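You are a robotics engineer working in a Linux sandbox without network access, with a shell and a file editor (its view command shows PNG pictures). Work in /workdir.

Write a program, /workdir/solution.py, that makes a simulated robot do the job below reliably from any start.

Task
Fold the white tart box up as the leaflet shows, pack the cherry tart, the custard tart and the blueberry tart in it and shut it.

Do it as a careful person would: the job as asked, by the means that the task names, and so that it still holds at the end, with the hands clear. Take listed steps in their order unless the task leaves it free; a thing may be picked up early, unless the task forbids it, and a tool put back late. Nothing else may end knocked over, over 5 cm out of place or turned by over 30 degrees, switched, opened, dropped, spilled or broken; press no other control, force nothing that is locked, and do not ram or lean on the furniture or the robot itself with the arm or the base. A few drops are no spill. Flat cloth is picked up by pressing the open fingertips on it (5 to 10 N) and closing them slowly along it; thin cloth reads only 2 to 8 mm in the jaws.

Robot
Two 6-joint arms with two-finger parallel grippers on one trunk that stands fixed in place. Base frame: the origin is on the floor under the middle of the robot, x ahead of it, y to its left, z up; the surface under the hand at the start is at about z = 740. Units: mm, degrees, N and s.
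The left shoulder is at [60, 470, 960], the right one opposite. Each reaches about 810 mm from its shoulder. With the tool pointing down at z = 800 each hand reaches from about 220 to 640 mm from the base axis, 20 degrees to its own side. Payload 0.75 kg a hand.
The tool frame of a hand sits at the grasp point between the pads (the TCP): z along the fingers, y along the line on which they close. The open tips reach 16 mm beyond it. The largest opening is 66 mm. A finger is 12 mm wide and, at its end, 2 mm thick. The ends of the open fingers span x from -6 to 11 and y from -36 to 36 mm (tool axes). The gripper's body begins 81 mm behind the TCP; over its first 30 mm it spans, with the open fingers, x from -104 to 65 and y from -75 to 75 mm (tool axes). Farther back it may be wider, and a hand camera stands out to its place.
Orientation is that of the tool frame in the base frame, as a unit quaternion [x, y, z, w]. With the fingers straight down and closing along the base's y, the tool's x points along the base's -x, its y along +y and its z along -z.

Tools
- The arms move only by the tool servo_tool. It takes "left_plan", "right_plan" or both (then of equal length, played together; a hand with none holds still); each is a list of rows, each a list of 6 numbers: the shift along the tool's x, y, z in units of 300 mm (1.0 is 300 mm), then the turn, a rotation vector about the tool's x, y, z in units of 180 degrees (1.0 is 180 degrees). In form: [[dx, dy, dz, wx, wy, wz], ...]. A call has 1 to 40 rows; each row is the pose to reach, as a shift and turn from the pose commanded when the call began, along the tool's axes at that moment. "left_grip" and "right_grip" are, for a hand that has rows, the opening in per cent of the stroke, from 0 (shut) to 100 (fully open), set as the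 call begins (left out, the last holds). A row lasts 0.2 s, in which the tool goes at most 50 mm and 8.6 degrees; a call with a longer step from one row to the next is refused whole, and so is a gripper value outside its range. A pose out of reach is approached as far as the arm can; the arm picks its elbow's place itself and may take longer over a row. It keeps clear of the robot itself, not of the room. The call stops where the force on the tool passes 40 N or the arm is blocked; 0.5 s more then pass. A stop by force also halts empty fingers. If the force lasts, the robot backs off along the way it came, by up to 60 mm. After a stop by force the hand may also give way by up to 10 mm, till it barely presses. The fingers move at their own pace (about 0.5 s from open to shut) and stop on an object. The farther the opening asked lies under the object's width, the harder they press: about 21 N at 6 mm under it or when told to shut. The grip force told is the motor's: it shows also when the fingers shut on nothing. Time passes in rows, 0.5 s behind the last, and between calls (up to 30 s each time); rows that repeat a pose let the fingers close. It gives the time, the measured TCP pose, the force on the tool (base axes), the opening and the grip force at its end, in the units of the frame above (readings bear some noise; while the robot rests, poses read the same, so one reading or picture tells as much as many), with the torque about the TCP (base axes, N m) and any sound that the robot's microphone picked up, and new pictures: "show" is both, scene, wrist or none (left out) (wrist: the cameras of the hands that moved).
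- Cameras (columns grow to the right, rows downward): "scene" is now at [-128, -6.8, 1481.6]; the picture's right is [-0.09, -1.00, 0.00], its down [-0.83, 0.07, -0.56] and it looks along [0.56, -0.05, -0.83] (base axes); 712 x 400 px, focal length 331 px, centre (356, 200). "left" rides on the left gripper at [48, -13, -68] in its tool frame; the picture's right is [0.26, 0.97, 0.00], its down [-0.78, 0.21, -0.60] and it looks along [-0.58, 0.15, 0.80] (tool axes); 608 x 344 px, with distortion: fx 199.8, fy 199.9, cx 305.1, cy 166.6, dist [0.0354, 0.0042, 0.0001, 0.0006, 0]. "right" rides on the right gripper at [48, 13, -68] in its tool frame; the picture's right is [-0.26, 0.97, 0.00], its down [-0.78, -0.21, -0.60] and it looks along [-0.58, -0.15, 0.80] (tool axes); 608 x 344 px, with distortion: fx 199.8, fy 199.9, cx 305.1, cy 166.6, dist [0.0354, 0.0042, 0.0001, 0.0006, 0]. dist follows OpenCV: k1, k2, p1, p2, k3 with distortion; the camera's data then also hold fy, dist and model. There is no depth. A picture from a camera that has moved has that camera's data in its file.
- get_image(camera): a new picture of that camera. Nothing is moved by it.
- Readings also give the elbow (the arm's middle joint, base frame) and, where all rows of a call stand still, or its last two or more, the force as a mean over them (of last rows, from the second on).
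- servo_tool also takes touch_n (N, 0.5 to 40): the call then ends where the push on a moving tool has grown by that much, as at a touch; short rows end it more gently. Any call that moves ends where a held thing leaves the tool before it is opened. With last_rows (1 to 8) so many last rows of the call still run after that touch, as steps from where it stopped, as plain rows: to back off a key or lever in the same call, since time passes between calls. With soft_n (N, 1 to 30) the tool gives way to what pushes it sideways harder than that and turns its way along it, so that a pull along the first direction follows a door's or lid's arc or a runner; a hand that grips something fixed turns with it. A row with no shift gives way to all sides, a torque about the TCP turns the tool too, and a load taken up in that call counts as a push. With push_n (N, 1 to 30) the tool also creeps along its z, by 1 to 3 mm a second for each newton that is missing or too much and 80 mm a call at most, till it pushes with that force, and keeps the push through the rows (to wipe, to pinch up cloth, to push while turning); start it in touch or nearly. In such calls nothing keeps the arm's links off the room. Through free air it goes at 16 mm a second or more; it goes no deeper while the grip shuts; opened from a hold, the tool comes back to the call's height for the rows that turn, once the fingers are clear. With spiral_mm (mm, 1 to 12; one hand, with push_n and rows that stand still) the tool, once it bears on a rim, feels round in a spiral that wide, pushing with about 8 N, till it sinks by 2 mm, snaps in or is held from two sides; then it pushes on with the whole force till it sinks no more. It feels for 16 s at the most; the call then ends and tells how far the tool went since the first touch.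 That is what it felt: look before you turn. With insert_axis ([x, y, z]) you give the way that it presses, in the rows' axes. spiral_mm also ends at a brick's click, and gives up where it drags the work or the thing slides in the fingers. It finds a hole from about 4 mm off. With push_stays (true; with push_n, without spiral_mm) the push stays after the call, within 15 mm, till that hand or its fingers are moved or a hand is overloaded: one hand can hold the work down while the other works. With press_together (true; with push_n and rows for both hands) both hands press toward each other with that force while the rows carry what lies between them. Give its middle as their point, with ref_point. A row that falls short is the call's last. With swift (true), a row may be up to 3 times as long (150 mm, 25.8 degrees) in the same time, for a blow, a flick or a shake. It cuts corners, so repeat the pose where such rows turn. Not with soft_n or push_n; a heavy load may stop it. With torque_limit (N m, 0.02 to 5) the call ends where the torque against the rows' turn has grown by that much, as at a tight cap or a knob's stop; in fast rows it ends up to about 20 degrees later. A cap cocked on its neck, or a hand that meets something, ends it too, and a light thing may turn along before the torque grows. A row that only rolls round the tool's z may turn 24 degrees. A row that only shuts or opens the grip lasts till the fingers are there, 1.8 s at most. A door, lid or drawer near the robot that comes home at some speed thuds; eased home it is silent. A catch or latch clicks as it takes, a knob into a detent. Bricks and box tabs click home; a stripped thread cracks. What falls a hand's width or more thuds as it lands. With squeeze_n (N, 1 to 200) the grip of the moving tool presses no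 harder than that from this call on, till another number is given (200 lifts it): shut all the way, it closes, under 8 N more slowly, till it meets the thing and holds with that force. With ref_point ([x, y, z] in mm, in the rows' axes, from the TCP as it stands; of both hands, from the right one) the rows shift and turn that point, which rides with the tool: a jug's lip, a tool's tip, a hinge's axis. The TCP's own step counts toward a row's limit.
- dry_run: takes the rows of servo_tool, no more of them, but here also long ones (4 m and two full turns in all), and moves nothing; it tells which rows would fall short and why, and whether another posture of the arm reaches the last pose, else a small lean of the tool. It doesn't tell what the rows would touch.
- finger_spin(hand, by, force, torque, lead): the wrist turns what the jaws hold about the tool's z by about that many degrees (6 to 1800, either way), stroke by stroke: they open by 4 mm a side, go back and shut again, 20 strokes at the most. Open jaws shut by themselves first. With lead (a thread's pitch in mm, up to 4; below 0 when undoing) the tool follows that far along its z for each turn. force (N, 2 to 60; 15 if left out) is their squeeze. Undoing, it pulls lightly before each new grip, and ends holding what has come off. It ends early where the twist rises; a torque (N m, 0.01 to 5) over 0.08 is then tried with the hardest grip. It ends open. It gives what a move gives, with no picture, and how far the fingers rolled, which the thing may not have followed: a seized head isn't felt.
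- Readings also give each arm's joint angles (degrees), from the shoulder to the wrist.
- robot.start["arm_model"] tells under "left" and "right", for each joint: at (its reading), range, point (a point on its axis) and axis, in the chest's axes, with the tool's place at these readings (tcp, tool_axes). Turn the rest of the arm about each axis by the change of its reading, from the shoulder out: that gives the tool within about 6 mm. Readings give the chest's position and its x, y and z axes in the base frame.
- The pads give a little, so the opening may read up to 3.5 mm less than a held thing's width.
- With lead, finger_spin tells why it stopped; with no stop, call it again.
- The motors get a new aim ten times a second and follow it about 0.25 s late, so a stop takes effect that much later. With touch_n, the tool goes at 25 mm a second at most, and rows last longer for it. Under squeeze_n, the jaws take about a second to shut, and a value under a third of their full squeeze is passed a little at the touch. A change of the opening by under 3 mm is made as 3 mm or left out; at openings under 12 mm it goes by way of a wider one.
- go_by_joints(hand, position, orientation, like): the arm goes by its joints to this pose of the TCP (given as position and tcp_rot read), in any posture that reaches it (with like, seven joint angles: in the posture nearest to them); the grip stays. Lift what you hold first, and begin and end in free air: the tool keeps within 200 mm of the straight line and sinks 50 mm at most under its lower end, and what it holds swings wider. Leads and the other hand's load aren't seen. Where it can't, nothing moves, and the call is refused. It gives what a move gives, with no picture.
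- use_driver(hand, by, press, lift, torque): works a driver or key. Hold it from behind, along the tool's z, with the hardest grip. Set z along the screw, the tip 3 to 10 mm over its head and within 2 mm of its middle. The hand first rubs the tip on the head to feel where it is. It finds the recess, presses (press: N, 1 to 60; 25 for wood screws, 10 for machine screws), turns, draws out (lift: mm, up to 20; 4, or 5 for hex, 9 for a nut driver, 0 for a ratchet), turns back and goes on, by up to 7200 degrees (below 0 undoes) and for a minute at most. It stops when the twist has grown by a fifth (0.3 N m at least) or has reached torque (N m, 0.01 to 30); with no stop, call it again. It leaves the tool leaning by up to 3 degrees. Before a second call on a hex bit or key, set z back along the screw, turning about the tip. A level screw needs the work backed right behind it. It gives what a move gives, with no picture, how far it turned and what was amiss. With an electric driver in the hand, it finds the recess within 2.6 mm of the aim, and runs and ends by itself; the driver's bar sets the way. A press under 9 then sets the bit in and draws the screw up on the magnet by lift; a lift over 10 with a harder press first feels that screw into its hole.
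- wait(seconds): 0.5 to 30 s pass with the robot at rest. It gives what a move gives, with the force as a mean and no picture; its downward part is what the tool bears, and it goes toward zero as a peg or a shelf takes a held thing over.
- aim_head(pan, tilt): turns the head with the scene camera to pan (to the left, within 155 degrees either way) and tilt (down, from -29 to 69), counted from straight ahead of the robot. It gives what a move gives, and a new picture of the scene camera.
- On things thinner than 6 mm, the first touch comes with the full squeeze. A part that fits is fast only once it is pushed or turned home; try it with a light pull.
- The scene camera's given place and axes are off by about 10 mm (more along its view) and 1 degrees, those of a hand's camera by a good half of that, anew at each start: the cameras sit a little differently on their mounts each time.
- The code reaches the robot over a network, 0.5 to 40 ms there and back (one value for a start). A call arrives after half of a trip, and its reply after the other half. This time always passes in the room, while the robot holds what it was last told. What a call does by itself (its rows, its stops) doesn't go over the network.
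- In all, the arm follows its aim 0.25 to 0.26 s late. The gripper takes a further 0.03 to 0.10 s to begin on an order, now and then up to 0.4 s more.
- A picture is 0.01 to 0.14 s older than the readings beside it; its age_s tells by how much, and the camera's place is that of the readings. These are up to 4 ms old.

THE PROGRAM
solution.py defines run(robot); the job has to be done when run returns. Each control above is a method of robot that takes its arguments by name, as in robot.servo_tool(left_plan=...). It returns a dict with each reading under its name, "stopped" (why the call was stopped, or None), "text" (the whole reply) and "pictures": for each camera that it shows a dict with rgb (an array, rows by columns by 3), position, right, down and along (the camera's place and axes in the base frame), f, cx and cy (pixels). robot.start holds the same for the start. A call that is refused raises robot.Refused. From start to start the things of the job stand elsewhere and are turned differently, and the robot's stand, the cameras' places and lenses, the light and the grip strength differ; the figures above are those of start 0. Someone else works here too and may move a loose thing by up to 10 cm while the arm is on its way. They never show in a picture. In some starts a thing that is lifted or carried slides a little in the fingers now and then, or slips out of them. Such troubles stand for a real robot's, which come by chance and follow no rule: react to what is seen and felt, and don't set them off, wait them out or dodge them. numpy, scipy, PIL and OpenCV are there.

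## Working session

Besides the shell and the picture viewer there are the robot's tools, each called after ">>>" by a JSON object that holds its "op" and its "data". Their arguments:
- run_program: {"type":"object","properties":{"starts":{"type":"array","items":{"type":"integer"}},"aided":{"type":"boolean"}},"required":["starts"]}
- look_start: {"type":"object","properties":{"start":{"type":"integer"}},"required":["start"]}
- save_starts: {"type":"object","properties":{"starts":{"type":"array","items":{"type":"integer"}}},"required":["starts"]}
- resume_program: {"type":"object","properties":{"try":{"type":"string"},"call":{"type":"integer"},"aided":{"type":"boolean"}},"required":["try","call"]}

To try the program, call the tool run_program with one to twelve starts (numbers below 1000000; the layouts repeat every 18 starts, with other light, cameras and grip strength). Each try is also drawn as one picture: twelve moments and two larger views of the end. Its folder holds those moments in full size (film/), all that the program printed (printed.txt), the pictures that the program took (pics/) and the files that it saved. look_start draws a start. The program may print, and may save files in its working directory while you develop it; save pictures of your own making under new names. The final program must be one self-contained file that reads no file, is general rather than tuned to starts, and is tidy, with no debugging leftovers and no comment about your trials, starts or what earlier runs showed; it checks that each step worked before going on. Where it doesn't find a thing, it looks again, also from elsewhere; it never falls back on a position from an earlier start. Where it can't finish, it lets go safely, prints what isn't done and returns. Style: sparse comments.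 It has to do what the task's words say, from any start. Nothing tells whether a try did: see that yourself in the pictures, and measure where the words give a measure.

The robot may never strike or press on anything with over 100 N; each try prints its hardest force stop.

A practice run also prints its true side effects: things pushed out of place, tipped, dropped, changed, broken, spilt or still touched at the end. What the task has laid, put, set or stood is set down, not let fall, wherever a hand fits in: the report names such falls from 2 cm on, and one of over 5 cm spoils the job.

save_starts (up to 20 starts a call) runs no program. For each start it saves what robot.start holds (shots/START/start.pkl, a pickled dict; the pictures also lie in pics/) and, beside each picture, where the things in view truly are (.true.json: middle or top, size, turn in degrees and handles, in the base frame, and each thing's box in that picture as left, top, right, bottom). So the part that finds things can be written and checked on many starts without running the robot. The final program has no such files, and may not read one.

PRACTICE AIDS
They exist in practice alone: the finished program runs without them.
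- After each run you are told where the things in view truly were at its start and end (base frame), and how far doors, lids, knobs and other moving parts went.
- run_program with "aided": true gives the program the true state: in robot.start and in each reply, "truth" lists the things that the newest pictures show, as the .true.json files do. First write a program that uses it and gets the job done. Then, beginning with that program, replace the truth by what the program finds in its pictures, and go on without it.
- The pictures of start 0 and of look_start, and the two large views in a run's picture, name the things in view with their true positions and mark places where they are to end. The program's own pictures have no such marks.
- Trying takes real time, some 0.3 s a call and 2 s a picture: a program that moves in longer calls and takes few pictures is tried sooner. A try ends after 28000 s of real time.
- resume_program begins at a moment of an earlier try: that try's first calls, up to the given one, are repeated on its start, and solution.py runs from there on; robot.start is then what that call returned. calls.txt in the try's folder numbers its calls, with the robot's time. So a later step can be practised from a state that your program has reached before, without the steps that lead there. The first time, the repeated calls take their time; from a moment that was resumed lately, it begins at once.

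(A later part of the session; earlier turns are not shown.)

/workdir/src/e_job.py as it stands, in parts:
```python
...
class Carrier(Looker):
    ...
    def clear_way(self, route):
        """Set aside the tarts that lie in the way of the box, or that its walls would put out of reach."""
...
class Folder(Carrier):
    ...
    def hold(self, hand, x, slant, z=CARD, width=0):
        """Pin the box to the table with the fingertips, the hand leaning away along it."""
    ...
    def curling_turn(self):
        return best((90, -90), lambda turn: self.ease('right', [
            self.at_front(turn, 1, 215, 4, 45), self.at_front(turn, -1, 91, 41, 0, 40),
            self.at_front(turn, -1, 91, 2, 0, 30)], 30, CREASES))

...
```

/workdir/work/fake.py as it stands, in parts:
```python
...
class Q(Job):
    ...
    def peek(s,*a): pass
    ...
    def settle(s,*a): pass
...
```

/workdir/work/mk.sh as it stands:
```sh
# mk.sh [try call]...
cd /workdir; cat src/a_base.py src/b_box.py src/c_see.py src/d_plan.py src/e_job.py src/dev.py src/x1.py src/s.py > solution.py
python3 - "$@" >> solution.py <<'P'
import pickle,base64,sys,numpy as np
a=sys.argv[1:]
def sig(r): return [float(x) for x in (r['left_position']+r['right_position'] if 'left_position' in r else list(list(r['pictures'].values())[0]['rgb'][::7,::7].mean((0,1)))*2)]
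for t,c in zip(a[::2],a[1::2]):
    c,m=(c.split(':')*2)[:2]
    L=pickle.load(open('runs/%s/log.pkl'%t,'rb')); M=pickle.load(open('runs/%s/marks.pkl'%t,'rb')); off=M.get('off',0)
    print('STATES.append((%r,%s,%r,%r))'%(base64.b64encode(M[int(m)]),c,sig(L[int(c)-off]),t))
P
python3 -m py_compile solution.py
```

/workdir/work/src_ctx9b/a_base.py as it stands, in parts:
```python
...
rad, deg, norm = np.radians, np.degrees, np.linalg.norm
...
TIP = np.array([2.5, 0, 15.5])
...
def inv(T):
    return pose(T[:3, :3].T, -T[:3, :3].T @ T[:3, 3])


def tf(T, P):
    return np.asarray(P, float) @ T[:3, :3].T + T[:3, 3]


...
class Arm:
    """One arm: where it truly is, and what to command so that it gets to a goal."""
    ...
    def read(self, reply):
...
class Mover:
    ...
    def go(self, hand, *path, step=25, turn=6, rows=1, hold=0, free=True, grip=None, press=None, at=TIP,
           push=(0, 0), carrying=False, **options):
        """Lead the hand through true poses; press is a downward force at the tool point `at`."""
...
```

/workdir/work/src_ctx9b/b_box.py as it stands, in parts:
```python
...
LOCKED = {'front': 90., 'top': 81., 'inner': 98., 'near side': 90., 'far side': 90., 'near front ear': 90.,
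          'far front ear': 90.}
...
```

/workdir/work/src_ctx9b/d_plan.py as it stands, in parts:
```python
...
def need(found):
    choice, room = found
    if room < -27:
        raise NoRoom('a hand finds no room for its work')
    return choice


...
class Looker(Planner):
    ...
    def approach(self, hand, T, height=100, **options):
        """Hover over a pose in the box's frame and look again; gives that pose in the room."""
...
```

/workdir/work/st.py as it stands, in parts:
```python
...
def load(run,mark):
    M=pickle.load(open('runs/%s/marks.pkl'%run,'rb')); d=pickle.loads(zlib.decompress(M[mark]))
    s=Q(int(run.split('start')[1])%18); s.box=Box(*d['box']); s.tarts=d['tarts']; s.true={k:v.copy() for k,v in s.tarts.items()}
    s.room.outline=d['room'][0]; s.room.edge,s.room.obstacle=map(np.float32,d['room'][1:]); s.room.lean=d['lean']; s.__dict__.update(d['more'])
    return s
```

```bash
cd /workdir; pkill -f fake.py; cat > work/h3.py <<'E'
exec(open('work/hd.py').read())
exec(open('src/e_job.py').read().split('class Carrier')[0].split('def stretch')[0])
def ft(side,w): return TIP+[0,side*w/2,0]
def show(run,a,b):
    L=pickle.load(open('runs/%s/log.pkl'%run,'rb')); base=[e for e in L[:a+1] if 'box' in e][-1]['box'][0]; print(run)
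    for i in range(a,b):
        e=L[i]
        if 'box' in e: base=e['box'][0]
        if e.get('call')!='servo_tool': continue
        A=Arm('right'); A.cal=e['cal']['right']; A.read(e); T=inv(base)@A.pose; P=sorted([tf(T,ft(s,A.width)) for s in (1,-1)],key=lambda p:p[0]); R=base[:3,:3].T
        print(i,'lead %5.1f %5.1f %5.1f trail %5.1f %5.1f w%.0f/%.0f sl%.0f'%(*P[0],*P[1][[0,2]],A.width,A.grip_force,deg(np.arctan2(-T[0,2],-T[2,2]))),'F',(R@A.force).round(),'L',(R@np.array(e['left_force'])).round(),(e['stopped'] or '')[:20],e.get('heard') or '')
if __name__=='__main__':
    for a in sys.argv[1:]:
        r,i,j=a.split(':'); show(r,int(i),int(j))
E
python3 work/h3.py 070_start44:385:417 070_start38:380:413 070_start42:388:398 070_start53:478:487
```

```text
070_start44
385 lead 361.0 -146.5 210.0 trail 426.4 209.5 w66/0 sl0 F [-0.  0.  0.] L [-4. -2. 16.]  
386 lead 209.3  -4.1 101.4 trail 209.3 101.4 w0/25 sl45 F [1. 1. 0.] L [-3. -1. 16.]  
389 lead 212.3  -0.7   3.8 trail 212.3   3.8 w0/25 sl45 F [ 1. -1. -0.] L [-2. -2. 15.]  
390 lead 212.6  -1.5   3.7 trail 212.6   3.7 w0/25 sl45 F [-0. -1.  0.] L [-2. -2. 15.]  
391 lead 212.6   0.2   3.7 trail 212.6   3.7 w0/24 sl45 F [ 0. -0. -1.] L [-1. -2. 15.]  
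392 lead 212.5  -1.7   4.3 trail 212.5   4.3 w0/25 sl45 F [-1.  0. -1.] L [-3. -1. 15.]  
393 lead 194.1   1.9   2.9 trail 194.1   2.9 w0/25 sl45 F [3. 0. 1.] L [-3. -1. 16.]  
394 lead 170.7   1.3  47.6 trail 170.7  47.6 w0/25 sl45 F [ 2.  0. -2.] L [-3. -2. 15.]  
395 lead 149.2   4.1   3.2 trail 149.2   3.2 w0/25 sl45 F [ 3.  0. -1.] L [-3. -2. 16.]  
396 lead 106.6   5.1  49.3 trail 106.6  49.3 w0/25 sl45 F [ 2.  3. -2.] L [-2. -2. 16.]  
397 lead  99.9   2.9  61.1 trail 108.1  53.0 w12/0 sl45 F [ 1.  1. -4.] L [-4. -2. 16.]  
398 lead  88.7   4.1  68.1 trail 108.2  48.9 w27/0 sl45 F [ 3.  1. -0.] L [-3. -1. 15.]  
399 lead  84.6   5.4  68.7 trail 104.1  49.4 w27/0 sl45 F [ 4. -1.  1.] L [-2. -3. 16.]  
400 lead  79.7   6.7  66.8 trail  99.2  47.5 w27/0 sl45 F [ 7. -3.  3.] L [-5. -2. 17.]  
401 lead  72.9   8.2  61.3 trail  92.5  41.6 w28/0 sl45 F [5. 0. 5.] L [-5. -3. 17.]  
402 lead  77.4   6.0  65.9 trail  96.8  46.0 w28/1 sl46 F [1. 2. 4.] L [-2. -1. 16.]  
403 lead  74.6   6.0  61.6 trail  94.4  41.1 w28/3 sl46 F [-1.  2.  7.] L [-2. -2. 14.]  
404 lead  67.2   8.1  58.3 trail 102.8  43.7 w38/0 sl22 F [ 5. -4.  8.] L [-2. -2. 15.]  
405 lead  50.0   7.8  38.2 trail  92.5  37.7 w42/0 sl1 F [-1.  1.  3.] L [-5. -2. 16.]  
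406 lead  56.9   4.8  23.6 trail  90.9  23.5 w34/1 sl0 F [1. 1. 1.] L [-5. -2. 16.]  
407 lead  61.5   5.6  15.2 trail  90.0  15.0 w28/2 sl0 F [1. 1. 1.] L [-3. -3. 16.]  
408 lead  61.7   3.4   7.4 trail  90.6   7.3 w29/2 sl0 F [ 0. -0. -3.] L [-2. -2. 15.]  
409 lead  62.2   2.4   6.6 trail  95.1   6.7 w33/0 sl-0 F [-2.  1.  0.] L [-2. -1. 16.]  
410 lead  73.1   2.8   5.9 trail  90.1   5.9 w17/4 sl0 F [-1.  2. -0.] L [-2. -1. 13.]  
411 lead  78.9   2.7   5.8 trail  90.0   5.7 w11/4 sl0 F [-1.  1. -0.] L [-2. -2. 14.]  
412 lead  81.8   1.5   5.8 trail  89.9   5.8 w8/26 sl-0 F [-0.  0. -0.] L [-1. -1. 15.]  
413 lead  81.7   2.1   5.4 trail  89.8   5.5 w8/26 sl-0 F [ 4. -4. 14.] L [-1. -1. 14.]  
414 lead  81.6   2.1   5.4 trail  89.7   5.4 w8/26 sl-0 F [ 0.  1. 19.] L [-1. -0. 13.]  
415 lead  81.6   2.0   5.2 trail  89.7   5.3 w8/27 sl-0 F [-1.  2. 23.] L [-1. -0. 13.]  
416 lead  81.6   2.0   5.2 trail  89.7   5.2 w8/26 sl0 F [-1.  3. 29.] L [-1. -0. 12.]  
070_start38
380 lead 218.2   1.9   4.7 trail 218.2   4.7 w0/20 sl45 F [ 0.  3. -0.] L [-3. -3. 19.]  
381 lead 218.4  -0.7   3.0 trail 218.4   3.0 w0/20 sl45 F [ 0. -1. -0.] L [-3. -3. 20.]  
382 lead 217.6   0.1   3.3 trail 217.6   3.3 w0/20 sl45 F [-0. -0. -1.] L [-4. -1. 19.]  
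383 lead 194.5   1.7   3.7 trail 194.5   3.7 w0/20 sl45 F [-0. -1. -1.] L [-4. -2. 20.]  
384 lead 173.1   1.2  45.6 trail 173.1  45.6 w0/20 sl45 F [ 3.  1. -1.] L [-4. -2. 19.]  
385 lead 151.3   5.5   2.2 trail 151.3   2.2 w0/19 sl45 F [ 3.  1. -2.] L [-3. -1. 19.]  
386 lead 109.4   3.1  47.7 trail 109.4  47.7 w0/20 sl45 F [ 3. -0. -0.] L [-2. -2. 19.]  
387 lead 101.3   2.8  60.9 trail 109.7  52.5 w12/0 sl45 F [ 2.  1. -0.] L [-4. -2. 18.]  
388 lead  89.2   2.7  68.3 trail 108.9  48.9 w28/0 sl45 F [ 2.  0. -1.] L [-3. -2. 20.]  
389 lead  86.6   4.4  68.9 trail 106.1  49.7 w27/0 sl45 F [ 5. -1.  0.] L [-3. -1. 20.]  
390 lead  81.6   5.4  66.2 trail 101.1  46.7 w28/0 sl45 F [ 6. -5.  6.] L [-3. -1. 20.]  
391 lead  74.1   7.4  61.0 trail  93.8  41.1 w28/1 sl45 F [ 4. -1.  5.] L [-5. -3. 20.]  
392 lead  80.1   7.3  65.2 trail 100.1  44.6 w29/2 sl46 F [0. 1. 6.] L [-4. -2. 20.]  
393 lead  75.6   7.4  61.1 trail  95.7  40.2 w29/4 sl46 F [-2.  3.  7.] L [-3. -2. 18.]  
394 lead  64.3   7.8  54.1 trail  99.4  39.5 w38/0 sl23 F [1. 1. 3.] L [-4. -2. 20.]  
395 lead  51.2   0.8  29.1 trail  93.5  28.8 w42/0 sl0 F [-1.  0.  1.] L [-3. -2. 18.]  
396 lead  57.9   1.1  18.8 trail  92.2  18.5 w34/2 sl0 F [-0.  1.  0.] L [-2. -1.  6.] stopped in row 4 (ri 
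397 lead  57.7   1.1  18.8 trail  92.3  18.5 w35/2 sl0 F [-1.  1.  2.] L [ 2.  1. 10.]  
398 lead  57.3   2.1  21.4 trail  92.3  21.1 w35/3 sl0 F [ 2. -3. -2.] L [ 1.  1. 11.]  
399 lead  61.9   4.1  20.7 trail  91.3  20.4 w29/4 sl0 F [ 1. -0.  2.] L [-3. -2.  5.] stopped in row 2 (ri 
400 lead  61.9   4.0  20.8 trail  91.3  20.5 w29/3 sl0 F [-0.  1.  1.] L [ 4.  2. 11.]  
401 lead  61.6   4.3  20.8 trail  91.0  20.5 w29/4 sl0 F [ 3. -2.  2.] L [ 2.  3. 12.]  
402 lead  61.8   7.8  16.2 trail  90.8  15.7 w29/2 sl1 F [ 2. -2.  2.] L [ 3.  2. 12.]  
403 lead  67.8   8.6  16.3 trail  90.6  15.8 w23/5 sl1 F [-0.  1.  0.] L [-1. -2.  5.] stopped in row 5 (ri 
404 lead  67.7   8.6  16.3 trail  90.5  15.8 w23/6 sl1 F [-1.  2. -0.] L [ 3.  1. 11.]  
405 lead  67.7   8.7  16.3 trail  90.5  15.8 w23/5 sl1 F [1. 1. 2.] L [ 3.  3. 10.]  
406 lead  70.2   8.6  16.4 trail  90.5  15.9 w20/15 sl1 F [-0.  1. -0.] L [ 3.  2. 12.]  
407 lead  72.3   8.2  16.7 trail  90.1  16.2 w18/19 sl1 F [-2.  3.  1.] L [ 4.  2. 10.]  
408 lead  81.0   7.9  17.0 trail  89.4  16.9 w8/25 sl1 F [ 2. -1.  1.] L [ 2.  1. 11.]  
409 lead  80.7   8.4  16.8 trail  89.1  16.7 w8/25 sl1 F [ 5. -5. 18.] L [ 2.  2. 10.]  
410 lead  80.8   8.2  16.3 trail  89.2  16.2 w8/24 sl1 F [ 1.  0. 22.] L [ 2.  2. 10.]  
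411 lead  80.8   8.3  15.8 trail  89.2  15.7 w8/24 sl1 F [ 0.  0. 26.] L [ 3.  2. 11.]  
412 lead  81.0   8.3  15.6 trail  89.4  15.5 w8/25 sl1 F [ 1. -0. 30.] L [ 3.  3. 10.]  click, click
070_start42
388 lead 213.3  -0.1   3.7 trail 213.3   3.7 w0/26 sl45 F [ 1.  2. -1.] L [-3. -2. 17.]  
389 lead 212.8  -0.4   3.6 trail 212.8   3.6 w0/25 sl45 F [-0. -0. -0.] L [-2. -1. 16.]  
390 lead 213.9  -0.4   3.0 trail 213.9   3.0 w0/26 sl45 F [ 1.  0. -0.] L [-3. -2. 17.]  
391 lead 213.3  -0.7   4.0 trail 213.3   4.0 w0/26 sl45 F [ 1.  0. -0.] L [-3. -2. 17.]  
392 lead 195.2   2.6   3.0 trail 195.2   3.0 w0/26 sl45 F [ 2.  1. -0.] L [-4. -1. 17.]  
393 lead 172.9   2.1  48.0 trail 172.9  48.0 w0/25 sl45 F [ 2.  0. -1.] L [-4. -2. 16.]  
394 lead 150.6   3.8   3.0 trail 150.6   3.0 w0/26 sl45 F [ 3. -1. -1.] L [-5. -2. 17.]  
395 lead 106.6   2.5  50.8 trail 106.6  50.8 w0/25 sl45 F [ 2. -1. -2.] L [-3. -2. 17.]  
396 lead 102.4   3.0  61.9 trail 110.8  53.6 w12/0 sl45 F [ 2. -1.  1.] L [-0.  0.  0.] stopped in row 4 (le 
397 lead 102.8   3.2  61.5 trail 111.3  53.2 w12/0 sl45 F [-0. -1.  1.] L [ 2.  2. 14.]  
070_start53
478 lead 215.4  -0.4   3.9 trail 215.4   3.9 w0/18 sl45 F [ 1. -1. -1.] L [-4. -1. 19.]  
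479 lead 215.8  -1.2   3.6 trail 215.8   3.6 w0/18 sl45 F [-0. -0. -0.] L [-3. -1. 19.]  
480 lead 193.4  -1.1   2.1 trail 193.4   2.1 w0/18 sl45 F [ 1. -1. -1.] L [-4. -2. 19.]  
481 lead 171.3  -0.7  45.6 trail 171.3  45.6 w0/18 sl45 F [ 3. -1. -2.] L [-4. -2. 19.]  
482 lead 163.4   7.2   1.6 trail 163.4   1.6 w0/18 sl45 F [ 8. -1.  4.] L [-5. -1. 20.]  
483 lead 107.3   1.5  49.0 trail 107.3  49.0 w0/18 sl45 F [ 2. -1. -0.] L [-4. -1. 18.]  
484 lead 101.9   0.0  56.6 trail 110.2  48.4 w12/0 sl45 F [ 1.  0. -3.] L [-1. -2. 17.]  
485 lead  91.7   5.1  70.0 trail 111.1  50.7 w27/0 sl45 F [1. 1. 2.] L [-1. -1.  2.] stopped in row 3 (le 
486 lead  92.0   4.9  69.5 trail 111.5  50.2 w27/0 sl45 F [-0. -1.  2.] L [-1. -0. 14.]  
```

```bash
cd /workdir; cat > src/s.py <<'E'
def curl(s):
    hand='right'; turn=need(s.curling_turn())
    lead,trail=partial(s.at_front,turn,1),partial(s.at_front,turn,-1)
    def stroke(*path): s.go(hand,*[lead(x,z,45) for x,z in path],step=6,free=False); s.peek('%d,%d'%path[-1])
    s.go(hand, s.approach(hand, inv(s.box.base) @ lead(216, 3.5, 45), grip=0), step=15); s.settle(hand)
    s.box.angle.update(front=-5,top=-5,inner=-5); s.box.angle.update({n:90 for n in LOCKED if ' ' in n})
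    stroke((191,3.5)); stroke((187,17),(180,32),(167,48)); stroke((165,4),(143,3)); stroke((140,14),(133,28),(122,40),(110,48),(100,51))
    for x,z,w in ((103,56,12),(101,53,28)): s.go(hand,trail(x,z,45,w),grip=w,rows=2,free=False); s.peek('open')
    for x, z in ((76, 70), (70, 64), (67, 56), (78, 56), (78, 50)):
        s.go(hand, lead(x, z, 45, 28), step=5, free=False); s.peek('%d,%d'%(x,z))
    s.go(hand, trail(95, 33, 22, 38), grip=38, turn=4, free=False); s.peek('t')
    for x, z, width in ((94, 25, 42), (93, 15, 35), (92, 10, 30), (92, 10, 23), (92, 12, 16), (92, 14, 10)):
        s.go(hand, trail(x, z, 0, width), grip=width, turn=4, rows=3, free=False); s.peek('%d,%d,%d'%(x,z,width))
    for z in (16,24,24):
        s.go(hand, trail(92, z, 0, 13), grip=13, rows=3, free=False); s.peek('up')
        s.go(hand, trail(91, z, 0, 9), grip=0, rows=3, hold=3, free=False); s.peek('shut')
        for force in (14, 22, 27):
            if s.clicks < 2: s.go(hand, trail(91, z-3, 0, 9), press=force, rows=3, hold=2); s.peek('p%d'%force)
        s.go(hand, trail(91, z-2, 0, 9), press=0, rows=3, free=False)
        if s.clicks>1: break
def script(s):
    s.depth=1
    s.clear_way([s.box.base]); s.hold('left',-50,30); curl(s)
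E
grep -E "^==.*lock" runs/070_start4[246]/printed.txt; bash work/mk.sh 070_start44 353 070_start42 374 070_start46 419
```

```text
runs/070_start42/printed.txt:== 374 lock the front wall t746
runs/070_start44/printed.txt:== 353 lock the front wall t723
runs/070_start46/printed.txt:== 419 lock the front wall t836
```

>>> {"op": "resume_program", "data": {"try": "070_start44", "call": 353, "aided": true}}

```text
start 44: the program ran to its end; ended at 737 s after 111 calls; force stops 0; side effects: tart box is still touched; tart box front is still touched; tart box inner is still touched; picture: runs/071_start44/film.png
truly, at the start (base frame, mm): white tart box middle [397.0, 5.0, 741.0], turned -4.0 degrees; cherry tart middle [278.0, -252.0, 751.0], turned 103.0 degrees; white tart box inside top [397.0, 6.0, 743.0], turned -4.0 degrees; custard tart middle [487.0, -296.0, 751.0], turned 114.0 degrees; blueberry tart middle [589.0, -265.0, 751.0], turned 117.0 degrees; white tart box left side middle [286.0, 12.0, 741.0], turned to -0.0 degrees (shut 90.0, open 0.0); white tart box back wall middle [404.0, 120.0, 741.0], turned to -0.0 degrees (shut 90.0, open 0.0); white tart box left back ear middle [294.0, 127.0, 741.0], turned to 0.0 degrees (shut 90.0, open 0.0); white tart box front wall middle [389.0, -111.0, 741.0], turned to -0.0 degrees (shut 90.0, open 0.0); white tart box left front ear middle [279.0, -103.0, 741.0], turned to -0.0 degrees (shut 90.0, open 0.0); white tart box right side middle [507.0, -3.0, 741.0], turned to -0.0 degrees (shut 90.0, open 0.0); white tart box wall top middle [387.0, -141.0, 741.0], turned to -0.0 degrees (shut 90.0, open 0.0); white tart box right back ear middle [514.0, 112.0, 741.0], turned to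 0.0 degrees (shut 90.0, open 0.0); white tart box inner wall middle [385.0, -170.0, 741.0], turned to -0.0 degrees (shut 90.0, open 0.0); white tart box right front ear middle [499.0, -118.0, 741.0], turned to -0.0 degrees (shut 90.0, open 0.0); white tart box lid middle [411.0, 230.0, 741.0], turned to 0.0 degrees (shut 90.0, open 0.0)
truly, at the end (base frame, mm): white tart box middle [402.0, -27.0, 742.0], turned 8.0 degrees; cherry tart middle [278.0, -252.0, 751.0], turned 103.0 degrees; white tart box inside top [401.0, -25.0, 743.0], turned 8.0 degrees; custard tart middle [516.0, -278.0, 751.0], turned 115.0 degrees; blueberry tart middle [589.0, -265.0, 751.0], turned 117.0 degrees; white tart box inner wall middle [413.0, -108.0, 772.0], turned to 118.5 degrees (shut 90.0, open 0.0); white tart box front wall middle [414.0, -114.0, 769.0], turned to 90.4 degrees (shut 90.0, open 0.0); white tart box wall top middle [413.0, -111.0, 797.0], turned to 61.1 degrees (shut 90.0, open 0.0); white tart box left front ear middle [358.0, -119.0, 770.0], turned to 90.0 degrees (shut 90.0, open 0.0); white tart box back wall middle [385.0, 88.0, 741.0], turned to 0.2 degrees (shut 90.0, open 0.0); white tart box right side middle [486.0, -15.0, 768.0], turned to 88.0 degrees (shut 90.0, open 0.0); white tart box right back ear middle [474.0, 100.0, 768.0], turned to -9.5 degrees (shut 90.0, open 0.0); white tart box left side middle [317.0, -38.0, 768.0], turned to 88.0 degrees (shut 90.0, open 0.0); white tart box left back ear middle [299.0, 75.0, 768.0], turned to -5.6 degrees (shut 90.0, open 0.0); white tart box lid middle [370.0, 198.0, 742.0], turned to -0.0 degrees (shut 90.0, open 0.0); white tart box right lid wing middle [469.0, 215.0, 742.0], turned to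 0.0 degrees (shut 90.0, open 0.0)
truly, parts that move: white tart box left side turns from 90 (shut) to 0 (open) degrees: -0 at the start, -0 to 143.7 on the way, 88 at the end; white tart box back wall turns from 90 (shut) to 0 (open) degrees: -0 at the start, -0.1 to 0.4 on the way, 0.2 at the end; white tart box left back ear turns from 90 (shut) to 0 (open) degrees: 0 at the start, -20.6 to 0.2 on the way, -5.6 at the end; white tart box front wall turns from 90 (shut) to 0 (open) degrees: -0 at the start, -0.1 to 91.7 on the way, 90.4 at the end; white tart box left front ear turns from 90 (shut) to 0 (open) degrees: -0 at the start, -20.7 to 150.5 on the way, 90 at the end; white tart box right side turns from 90 (shut) to 0 (open) degrees: -0 at the start, -0 to 146.9 on the way, 88 at the end; white tart box wall top turns from 90 (shut) to 0 (open) degrees: -0 at the start, -0 to 61.2 on the way, 61.1 at the end; white tart box right back ear turns from 90 (shut) to 0 (open) degrees: 0 at the start, -27.9 to 0 on the way, -9.5 at the end
2.  2.  1.] w24/1
  NOTE 73 stopped in row 4 (right hand): the held thing left the tool
    76 92,12,16 d(0 5 0.6) fro=90 top=56 inn=116 ns=88 nbe=-6 fs=88 l F[ 3.  2. 15.] m[-0.  4.  1.] w0/25 r F[-2.  1. -0.] m[-3.  1. -1.] w15/1
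    78 92,14,10 d(0 4 0.6) fro=90 top=59 inn=120 ns=88 nbe=-6 fs=88 l F[ 3.  2. 15.] m[-0.  3.  1.] w0/24 r F[-2.  1. -5.] m[-3. -1. -2.] w10/4
    80 up d(-0 4 0.5) fro=90 top=54 inn=120 ns=88 nbe=-6 fs=88 l F[ 3.  3. 15.] m[-0.  3.  0.] w0/25 r F[-3.  1.  1.] m[-3. -1. -1.] w13/2
    82 shut d(-0 4 0.5) fro=90 top=58 inn=121 ns=88 nbe=-6 fs=88 l F[ 2.  2. 16.] m[-1.  3.  1.] w0/25 r F[-2.  1. -0.] m[-3. -1. -1.] w8/32
    84 p14 d(-0 4 0.5) fro=90 top=59 inn=120 ns=88 nbe=-6 fs=88 l F[ 4.  3. 13.] m[-1.  3.  0.] w0/25 r F[ 4. -6. 19.] m[-3. -1.  1.] w8/32
    86 p22 d(-0 4 0.5) fro=90 top=60 inn=120 ns=88 nbe=-6 fs=88 l F[ 4.  3. 13.] m[-1.  3.  0.] w0/25 r F[-1. -1. 29.] m[-3. -1.  1.] w8/32
    88 p27 d(-0 4 0.5) fro=90 top=60 inn=119 ns=88 nbe=-6 fs=88 l F[ 3.  2. 14.] m[-1.  3.  0.] w0/25 r F[ 1. -2. 30.] m[-3. -1.  1.] w8/32
    91 up d(-0 4 0.5) fro=90 top=53 inn=119 ns=88 nbe=-6 fs=88 l F[ 1.  1. 15.] m[-1.  3.  0.] w0/25 r F[-1. -1.  1.] m[-4. -1.  0.] w13/2
    93 shut d(-1 5 0.8) fro=90 top=58 inn=121 ns=88 nbe=-6 fs=88 l F[ 1.  1. 16.] m[-1.  3.  0.] w0/25 r F[-1. -0.  0.] m[-3. -0.  0.] w8/32
    95 p14 d(-1 5 0.8) fro=90 top=59 inn=120 ns=88 nbe=-6 fs=88 l F[ 4.  3. 14.] m[-1.  4.  0.] w0/25 r F[ 5. -8. 23.] m[-4. -0.  3.] w8/32
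    97 p22 d(-1 5 0.8) fro=90 top=60 inn=120 ns=88 nbe=-6 fs=88 l F[ 3.  3. 13.] m[-1.  4.  0.] w0/26 r F[ 1. -2. 33.] m[-4. -0.  3.] w8/31
    99 p27 d(-1 5 0.8) fro=90 top=60 inn=119 ns=88 nbe=-6 fs=88 l F[ 2.  2. 15.] m[-1.  3.  0.] w0/25 r F[-0.  0. 34.] m[-4. -0.  3.] w8/31
    102 up d(-1 5 0.8) fro=90 top=54 inn=117 ns=88 nbe=-6 fs=88 l F[ 1.  1. 15.] m[-1.  3.  0.] w0/25 r F[-1. -0.  2.] m[-4. -1.  2.] w14/2
    104 shut d(-1 5 0.8) fro=90 top=59 inn=121 ns=88 nbe=-6 fs=88 l F[ 1.  1. 16.] m[-1.  3.  0.] w0/25 r F[-0. -1.  1.] m[-4. -0.  2.] w8/23
    106 p14 d(-1 5 0.8) fro=90 top=60 inn=120 ns=88 nbe=-6 fs=88 l F[ 3.  3. 14.] m[-1.  4.  0.] w0/25 r F[ 4. -6. 22.] m[-4. -0.  4.] w8/23
    108 p22 d(-1 5 1.0) fro=90 top=61 inn=119 ns=88 nbe=-6 fs=88 l F[ 4.  2. 14.] m[-1.  4.  0.] w0/25 r F[-1. -1. 33.] m[-4. -0.  4.] w8/23
    110 p27 d(-1 5 1.0) fro=90 top=61 inn=118 ns=88 nbe=-6 fs=88 l F[ 2.  2. 15.] m[-1.  4.  0.] w0/25 r F[-1. -0. 32.] m[-4. -0.  4.] w8/23
calls 111 real 213
```

```bash
cd /workdir && ls && wc -l src/* && cat src/s.py && cat runs/071_start44/printed.txt | head -120
```

```text
__pycache__
old
pics
runs
shots
solution.py
src
start0
work
   407 src/a_base.py
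    91 src/b_box.py
   398 src/c_see.py
   325 src/d_plan.py
    40 src/dev.py
   788 src/e_job.py
     4 src/f_run.py
    23 src/s.py
    83 src/x1.py
  2159 total
def curl(s):
    hand='right'; turn=need(s.curling_turn())
    lead,trail=partial(s.at_front,turn,1),partial(s.at_front,turn,-1)
    def stroke(*path): s.go(hand,*[lead(x,z,45) for x,z in path],step=6,free=False); s.peek('%d,%d'%path[-1])
    s.go(hand, s.approach(hand, inv(s.box.base) @ lead(216, 3.5, 45), grip=0), step=15); s.settle(hand)
    s.box.angle.update(front=-5,top=-5,inner=-5); s.box.angle.update({n:90 for n in LOCKED if ' ' in n})
    stroke((191,3.5)); stroke((187,17),(180,32),(167,48)); stroke((165,4),(143,3)); stroke((140,14),(133,28),(122,40),(110,48),(100,51))
    for x,z,w in ((103,56,12),(101,53,28)): s.go(hand,trail(x,z,45,w),grip=w,rows=2,free=False); s.peek('open')
    for x, z in ((76, 70), (70, 64), (67, 56), (78, 56), (78, 50)):
        s.go(hand, lead(x, z, 45, 28), step=5, free=False); s.peek('%d,%d'%(x,z))
    s.go(hand, trail(95, 33, 22, 38), grip=38, turn=4, free=False); s.peek('t')
    for x, z, width in ((94, 25, 42), (93, 15, 35), (92, 10, 30), (92, 10, 23), (92, 12, 16), (92, 14, 10)):
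        s.go(hand, trail(x, z, 0, width), grip=width, turn=4, rows=3, free=False); s.peek('%d,%d,%d'%(x,z,width))
    for z in (16,24,24):
        s.go(hand, trail(92, z, 0, 13), grip=13, rows=3, free=False); s.peek('up')
        s.go(hand, trail(91, z, 0, 9), grip=0, rows=3, hold=3, free=False); s.peek('shut')
        for force in (14, 22, 27):
            if s.clicks < 2: s.go(hand, trail(91, z-3, 0, 9), press=force, rows=3, hold=2); s.peek('p%d'%force)
        s.go(hand, trail(91, z-2, 0, 9), press=0, rows=3, free=False)
        if s.clicks>1: break
def script(s):
    s.depth=1
    s.clear_way([s.box.base]); s.hold('left',-50,30); curl(s)
state 070_start44 353
  carry 3 custard right [ 484. -296.] -> [ 515. -280.] slants [8, 8]
# 25 (400 -29 -83) err [-3.9  1.5 -0.3] sh0.91 SAW nbe=-1/-6
# 33 (400 -29 -83) err [-3.7  1.6 -0.1] sh0.85 SAW nbe=-1/-6
    40 191,3 d(2 4 0.1) fro=0 top=0 inn=19 ns=84 nfe=87 nbe=-6 fs=86 ffe=87 l F[-4. -2. 16.] m[1. 3. 1.] w0/26 r F[ 1. -0. -1.] m[ 3.  1. -1.] w0/22
    42 167,48 d(2 4 0.1) fro=14 top=10 inn=36 ns=84 nfe=87 nbe=-6 fs=86 ffe=87 l F[-2. -2. 15.] m[1. 3. 1.] w0/26 r F[ 3. -0. -0.] m[ 2.  1. -1.] w0/21
    44 143,3 d(2 4 0.1) fro=14 top=10 inn=37 ns=84 nfe=87 nbe=-6 fs=86 ffe=87 l F[-4. -1. 16.] m[1. 3. 1.] w0/25 r F[ 2.  1. -1.] m[ 7.  3. -2.] w0/22
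    46 100,51 d(2 4 0.3) fro=73 top=1 inn=20 ns=84 nfe=87 nbe=-6 fs=86 ffe=87 l F[-3. -2. 16.] m[1. 3. 0.] w0/26 r F[ 3.  1. -2.] m[ 7.  3. -1.] w0/21
    48 open d(2 4 0.1) fro=82 top=1 inn=20 ns=84 nfe=88 nbe=-6 fs=86 l F[-2. -1. 14.] m[1. 3. 0.] w0/25 r F[ 3.  0. -0.] m[ 5.  1. -0.] w12/0
    50 open d(2 4 0.1) fro=90 top=3 inn=21 ns=84 nbe=-6 fs=86 l F[-3. -2. 16.] m[1. 3. 0.] w0/24 r F[ 2.  0. -1.] m[ 5.  4. -1.] w27/0
    52 76,70 d(2 4 0.3) fro=91 top=10 inn=31 ns=84 nfe=95 nbe=-6 fs=85 ffe=97 l F[-3. -1. 16.] m[1. 3. 0.] w0/24 r F[ 3. -1.  2.] m[6. 4. 0.] w27/0
    54 70,64 d(2 4 0.3) fro=92 top=24 inn=36 ns=84 nfe=106 nbe=-6 fs=85 ffe=111 l F[-3. -2. 16.] m[1. 3. 0.] w0/25 r F[ 5. -2.  5.] m[6. 4. 3.] w28/0
    56 67,56 d(2 5 0.3) fro=92 top=52 inn=36 ns=84 nfe=105 nbe=-6 fs=85 ffe=111 l F[-3. -2. 15.] m[1. 3. 0.] w0/25 r F[ 2. -1.  4.] m[3. 5. 4.] w28/1
    58 78,56 d(2 5 0.3) fro=89 top=39 inn=29 ns=84 nbe=-6 fs=85 l F[-3. -1. 16.] m[1. 3. 0.] w0/24 r F[1. 1. 6.] m[-3.  4.  9.] w28/2
    60 78,50 d(2 5 0.3) fro=89 top=54 inn=36 ns=84 nfe=93 nbe=-6 fs=85 ffe=92 l F[-4. -2. 15.] m[1. 3. 0.] w0/25 r F[-1.  3.  6.] m[-5.  4.  9.] w28/3
    62 t d(2 5 0.3) fro=91 top=57 inn=40 ns=84 nfe=97 nbe=-6 fs=85 ffe=98 l F[-3. -2. 16.] m[1. 4. 0.] w0/25 r F[1. 0. 5.] m[ 2.  7. 10.] w37/0
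    64 94,25,42 d(2 5 0.3) fro=90 top=57 inn=76 ns=86 nfe=93 nbe=-6 fs=86 ffe=93 l F[-3. -2. 15.] m[1. 4. 0.] w0/25 r F[-1.  1.  2.] m[-1.  3.  5.] w42/0
  NOTE 65 stopped in row 5 (right hand): the held thing left the tool
    68 93,15,35 d(2 5 0.3) fro=89 top=58 inn=88 ns=86 nbe=-6 fs=86 l F[ 6.  3. 12.] m[1. 4. 1.] w0/25 r F[1. 1. 2.] m[-2.  3.  6.] w35/1
    70 92,10,30 d(1 5 0.4) fro=89 top=58 inn=97 ns=87 nbe=-6 fs=87 l F[ 3.  1. 13.] m[0. 3. 0.] w0/25 r F[-1.  1. -1.] m[-2.  2.  1.] w30/1
    72 92,10,23 d(0 5 0.6) fro=89 top=56 inn=106 ns=87 nbe=-6 fs=87 l F[ 3.  2. 13.] m[-0.  4.  1.] w0/25 r F[-2.  1. -0.] m[-2.  2.  1.] w24/1
  NOTE 73 stopped in row 4 (right hand): the held thing left the tool
    76 92,12,16 d(0 5 0.6) fro=90 top=56 inn=116 ns=88 nbe=-6 fs=88 l F[ 3.  2. 15.] m[-0.  4.  1.] w0/25 r F[-2.  1. -0.] m[-3.  1. -1.] w15/1
    78 92,14,10 d(0 4 0.6) fro=90 top=59 inn=120 ns=88 nbe=-6 fs=88 l F[ 3.  2. 15.] m[-0.  3.  1.] w0/24 r F[-2.  1. -5.] m[-3. -1. -2.] w10/4
    80 up d(-0 4 0.5) fro=90 top=54 inn=120 ns=88 nbe=-6 fs=88 l F[ 3.  3. 15.] m[-0.  3.  0.] w0/25 r F[-3.  1.  1.] m[-3. -1. -1.] w13/2
    82 shut d(-0 4 0.5) fro=90 top=58 inn=121 ns=88 nbe=-6 fs=88 l F[ 2.  2. 16.] m[-1.  3.  1.] w0/25 r F[-2.  1. -0.] m[-3. -1. -1.] w8/32
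    84 p14 d(-0 4 0.5) fro=90 top=59 inn=120 ns=88 nbe=-6 fs=88 l F[ 4.  3. 13.] m[-1.  3.  0.] w0/25 r F[ 4. -6. 19.] m[-3. -1.  1.] w8/32
    86 p22 d(-0 4 0.5) fro=90 top=60 inn=120 ns=88 nbe=-6 fs=88 l F[ 4.  3. 13.] m[-1.  3.  0.] w0/25 r F[-1. -1. 29.] m[-3. -1.  1.] w8/32
    88 p27 d(-0 4 0.5) fro=90 top=60 inn=119 ns=88 nbe=-6 fs=88 l F[ 3.  2. 14.] m[-1.  3.  0.] w0/25 r F[ 1. -2. 30.] m[-3. -1.  1.] w8/32
    91 up d(-0 4 0.5) fro=90 top=53 inn=119 ns=88 nbe=-6 fs=88 l F[ 1.  1. 15.] m[-1.  3.  0.] w0/25 r F[-1. -1.  1.] m[-4. -1.  0.] w13/2
    93 shut d(-1 5 0.8) fro=90 top=58 inn=121 ns=88 nbe=-6 fs=88 l F[ 1.  1. 16.] m[-1.  3.  0.] w0/25 r F[-1. -0.  0.] m[-3. -0.  0.] w8/32
    95 p14 d(-1 5 0.8) fro=90 top=59 inn=120 ns=88 nbe=-6 fs=88 l F[ 4.  3. 14.] m[-1.  4.  0.] w0/25 r F[ 5. -8. 23.] m[-4. -0.  3.] w8/32
    97 p22 d(-1 5 0.8) fro=90 top=60 inn=120 ns=88 nbe=-6 fs=88 l F[ 3.  3. 13.] m[-1.  4.  0.] w0/26 r F[ 1. -2. 33.] m[-4. -0.  3.] w8/31
    99 p27 d(-1 5 0.8) fro=90 top=60 inn=119 ns=88 nbe=-6 fs=88 l F[ 2.  2. 15.] m[-1.  3.  0.] w0/25 r F[-0.  0. 34.] m[-4. -0.  3.] w8/31
    102 up d(-1 5 0.8) fro=90 top=54 inn=117 ns=88 nbe=-6 fs=88 l F[ 1.  1. 15.] m[-1.  3.  0.] w0/25 r F[-1. -0.  2.] m[-4. -1.  2.] w14/2
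    104 shut d(-1 5 0.8) fro=90 top=59 inn=121 ns=88 nbe=-6 fs=88 l F[ 1.  1. 16.] m[-1.  3.  0.] w0/25 r F[-0. -1.  1.] m[-4. -0.  2.] w8/23
    106 p14 d(-1 5 0.8) fro=90 top=60 inn=120 ns=88 nbe=-6 fs=88 l F[ 3.  3. 14.] m[-1.  4.  0.] w0/25 r F[ 4. -6. 22.] m[-4. -0.  4.] w8/23
    108 p22 d(-1 5 1.0) fro=90 top=61 inn=119 ns=88 nbe=-6 fs=88 l F[ 4.  2. 14.] m[-1.  4.  0.] w0/25 r F[-1. -1. 33.] m[-4. -0.  4.] w8/23
    110 p27 d(-1 5 1.0) fro=90 top=61 inn=118 ns=88 nbe=-6 fs=88 l F[ 2.  2. 15.] m[-1.  4.  0.] w0/25 r F[-1. -0. 32.] m[-4. -0.  4.] w8/23
calls 111 real 213
```

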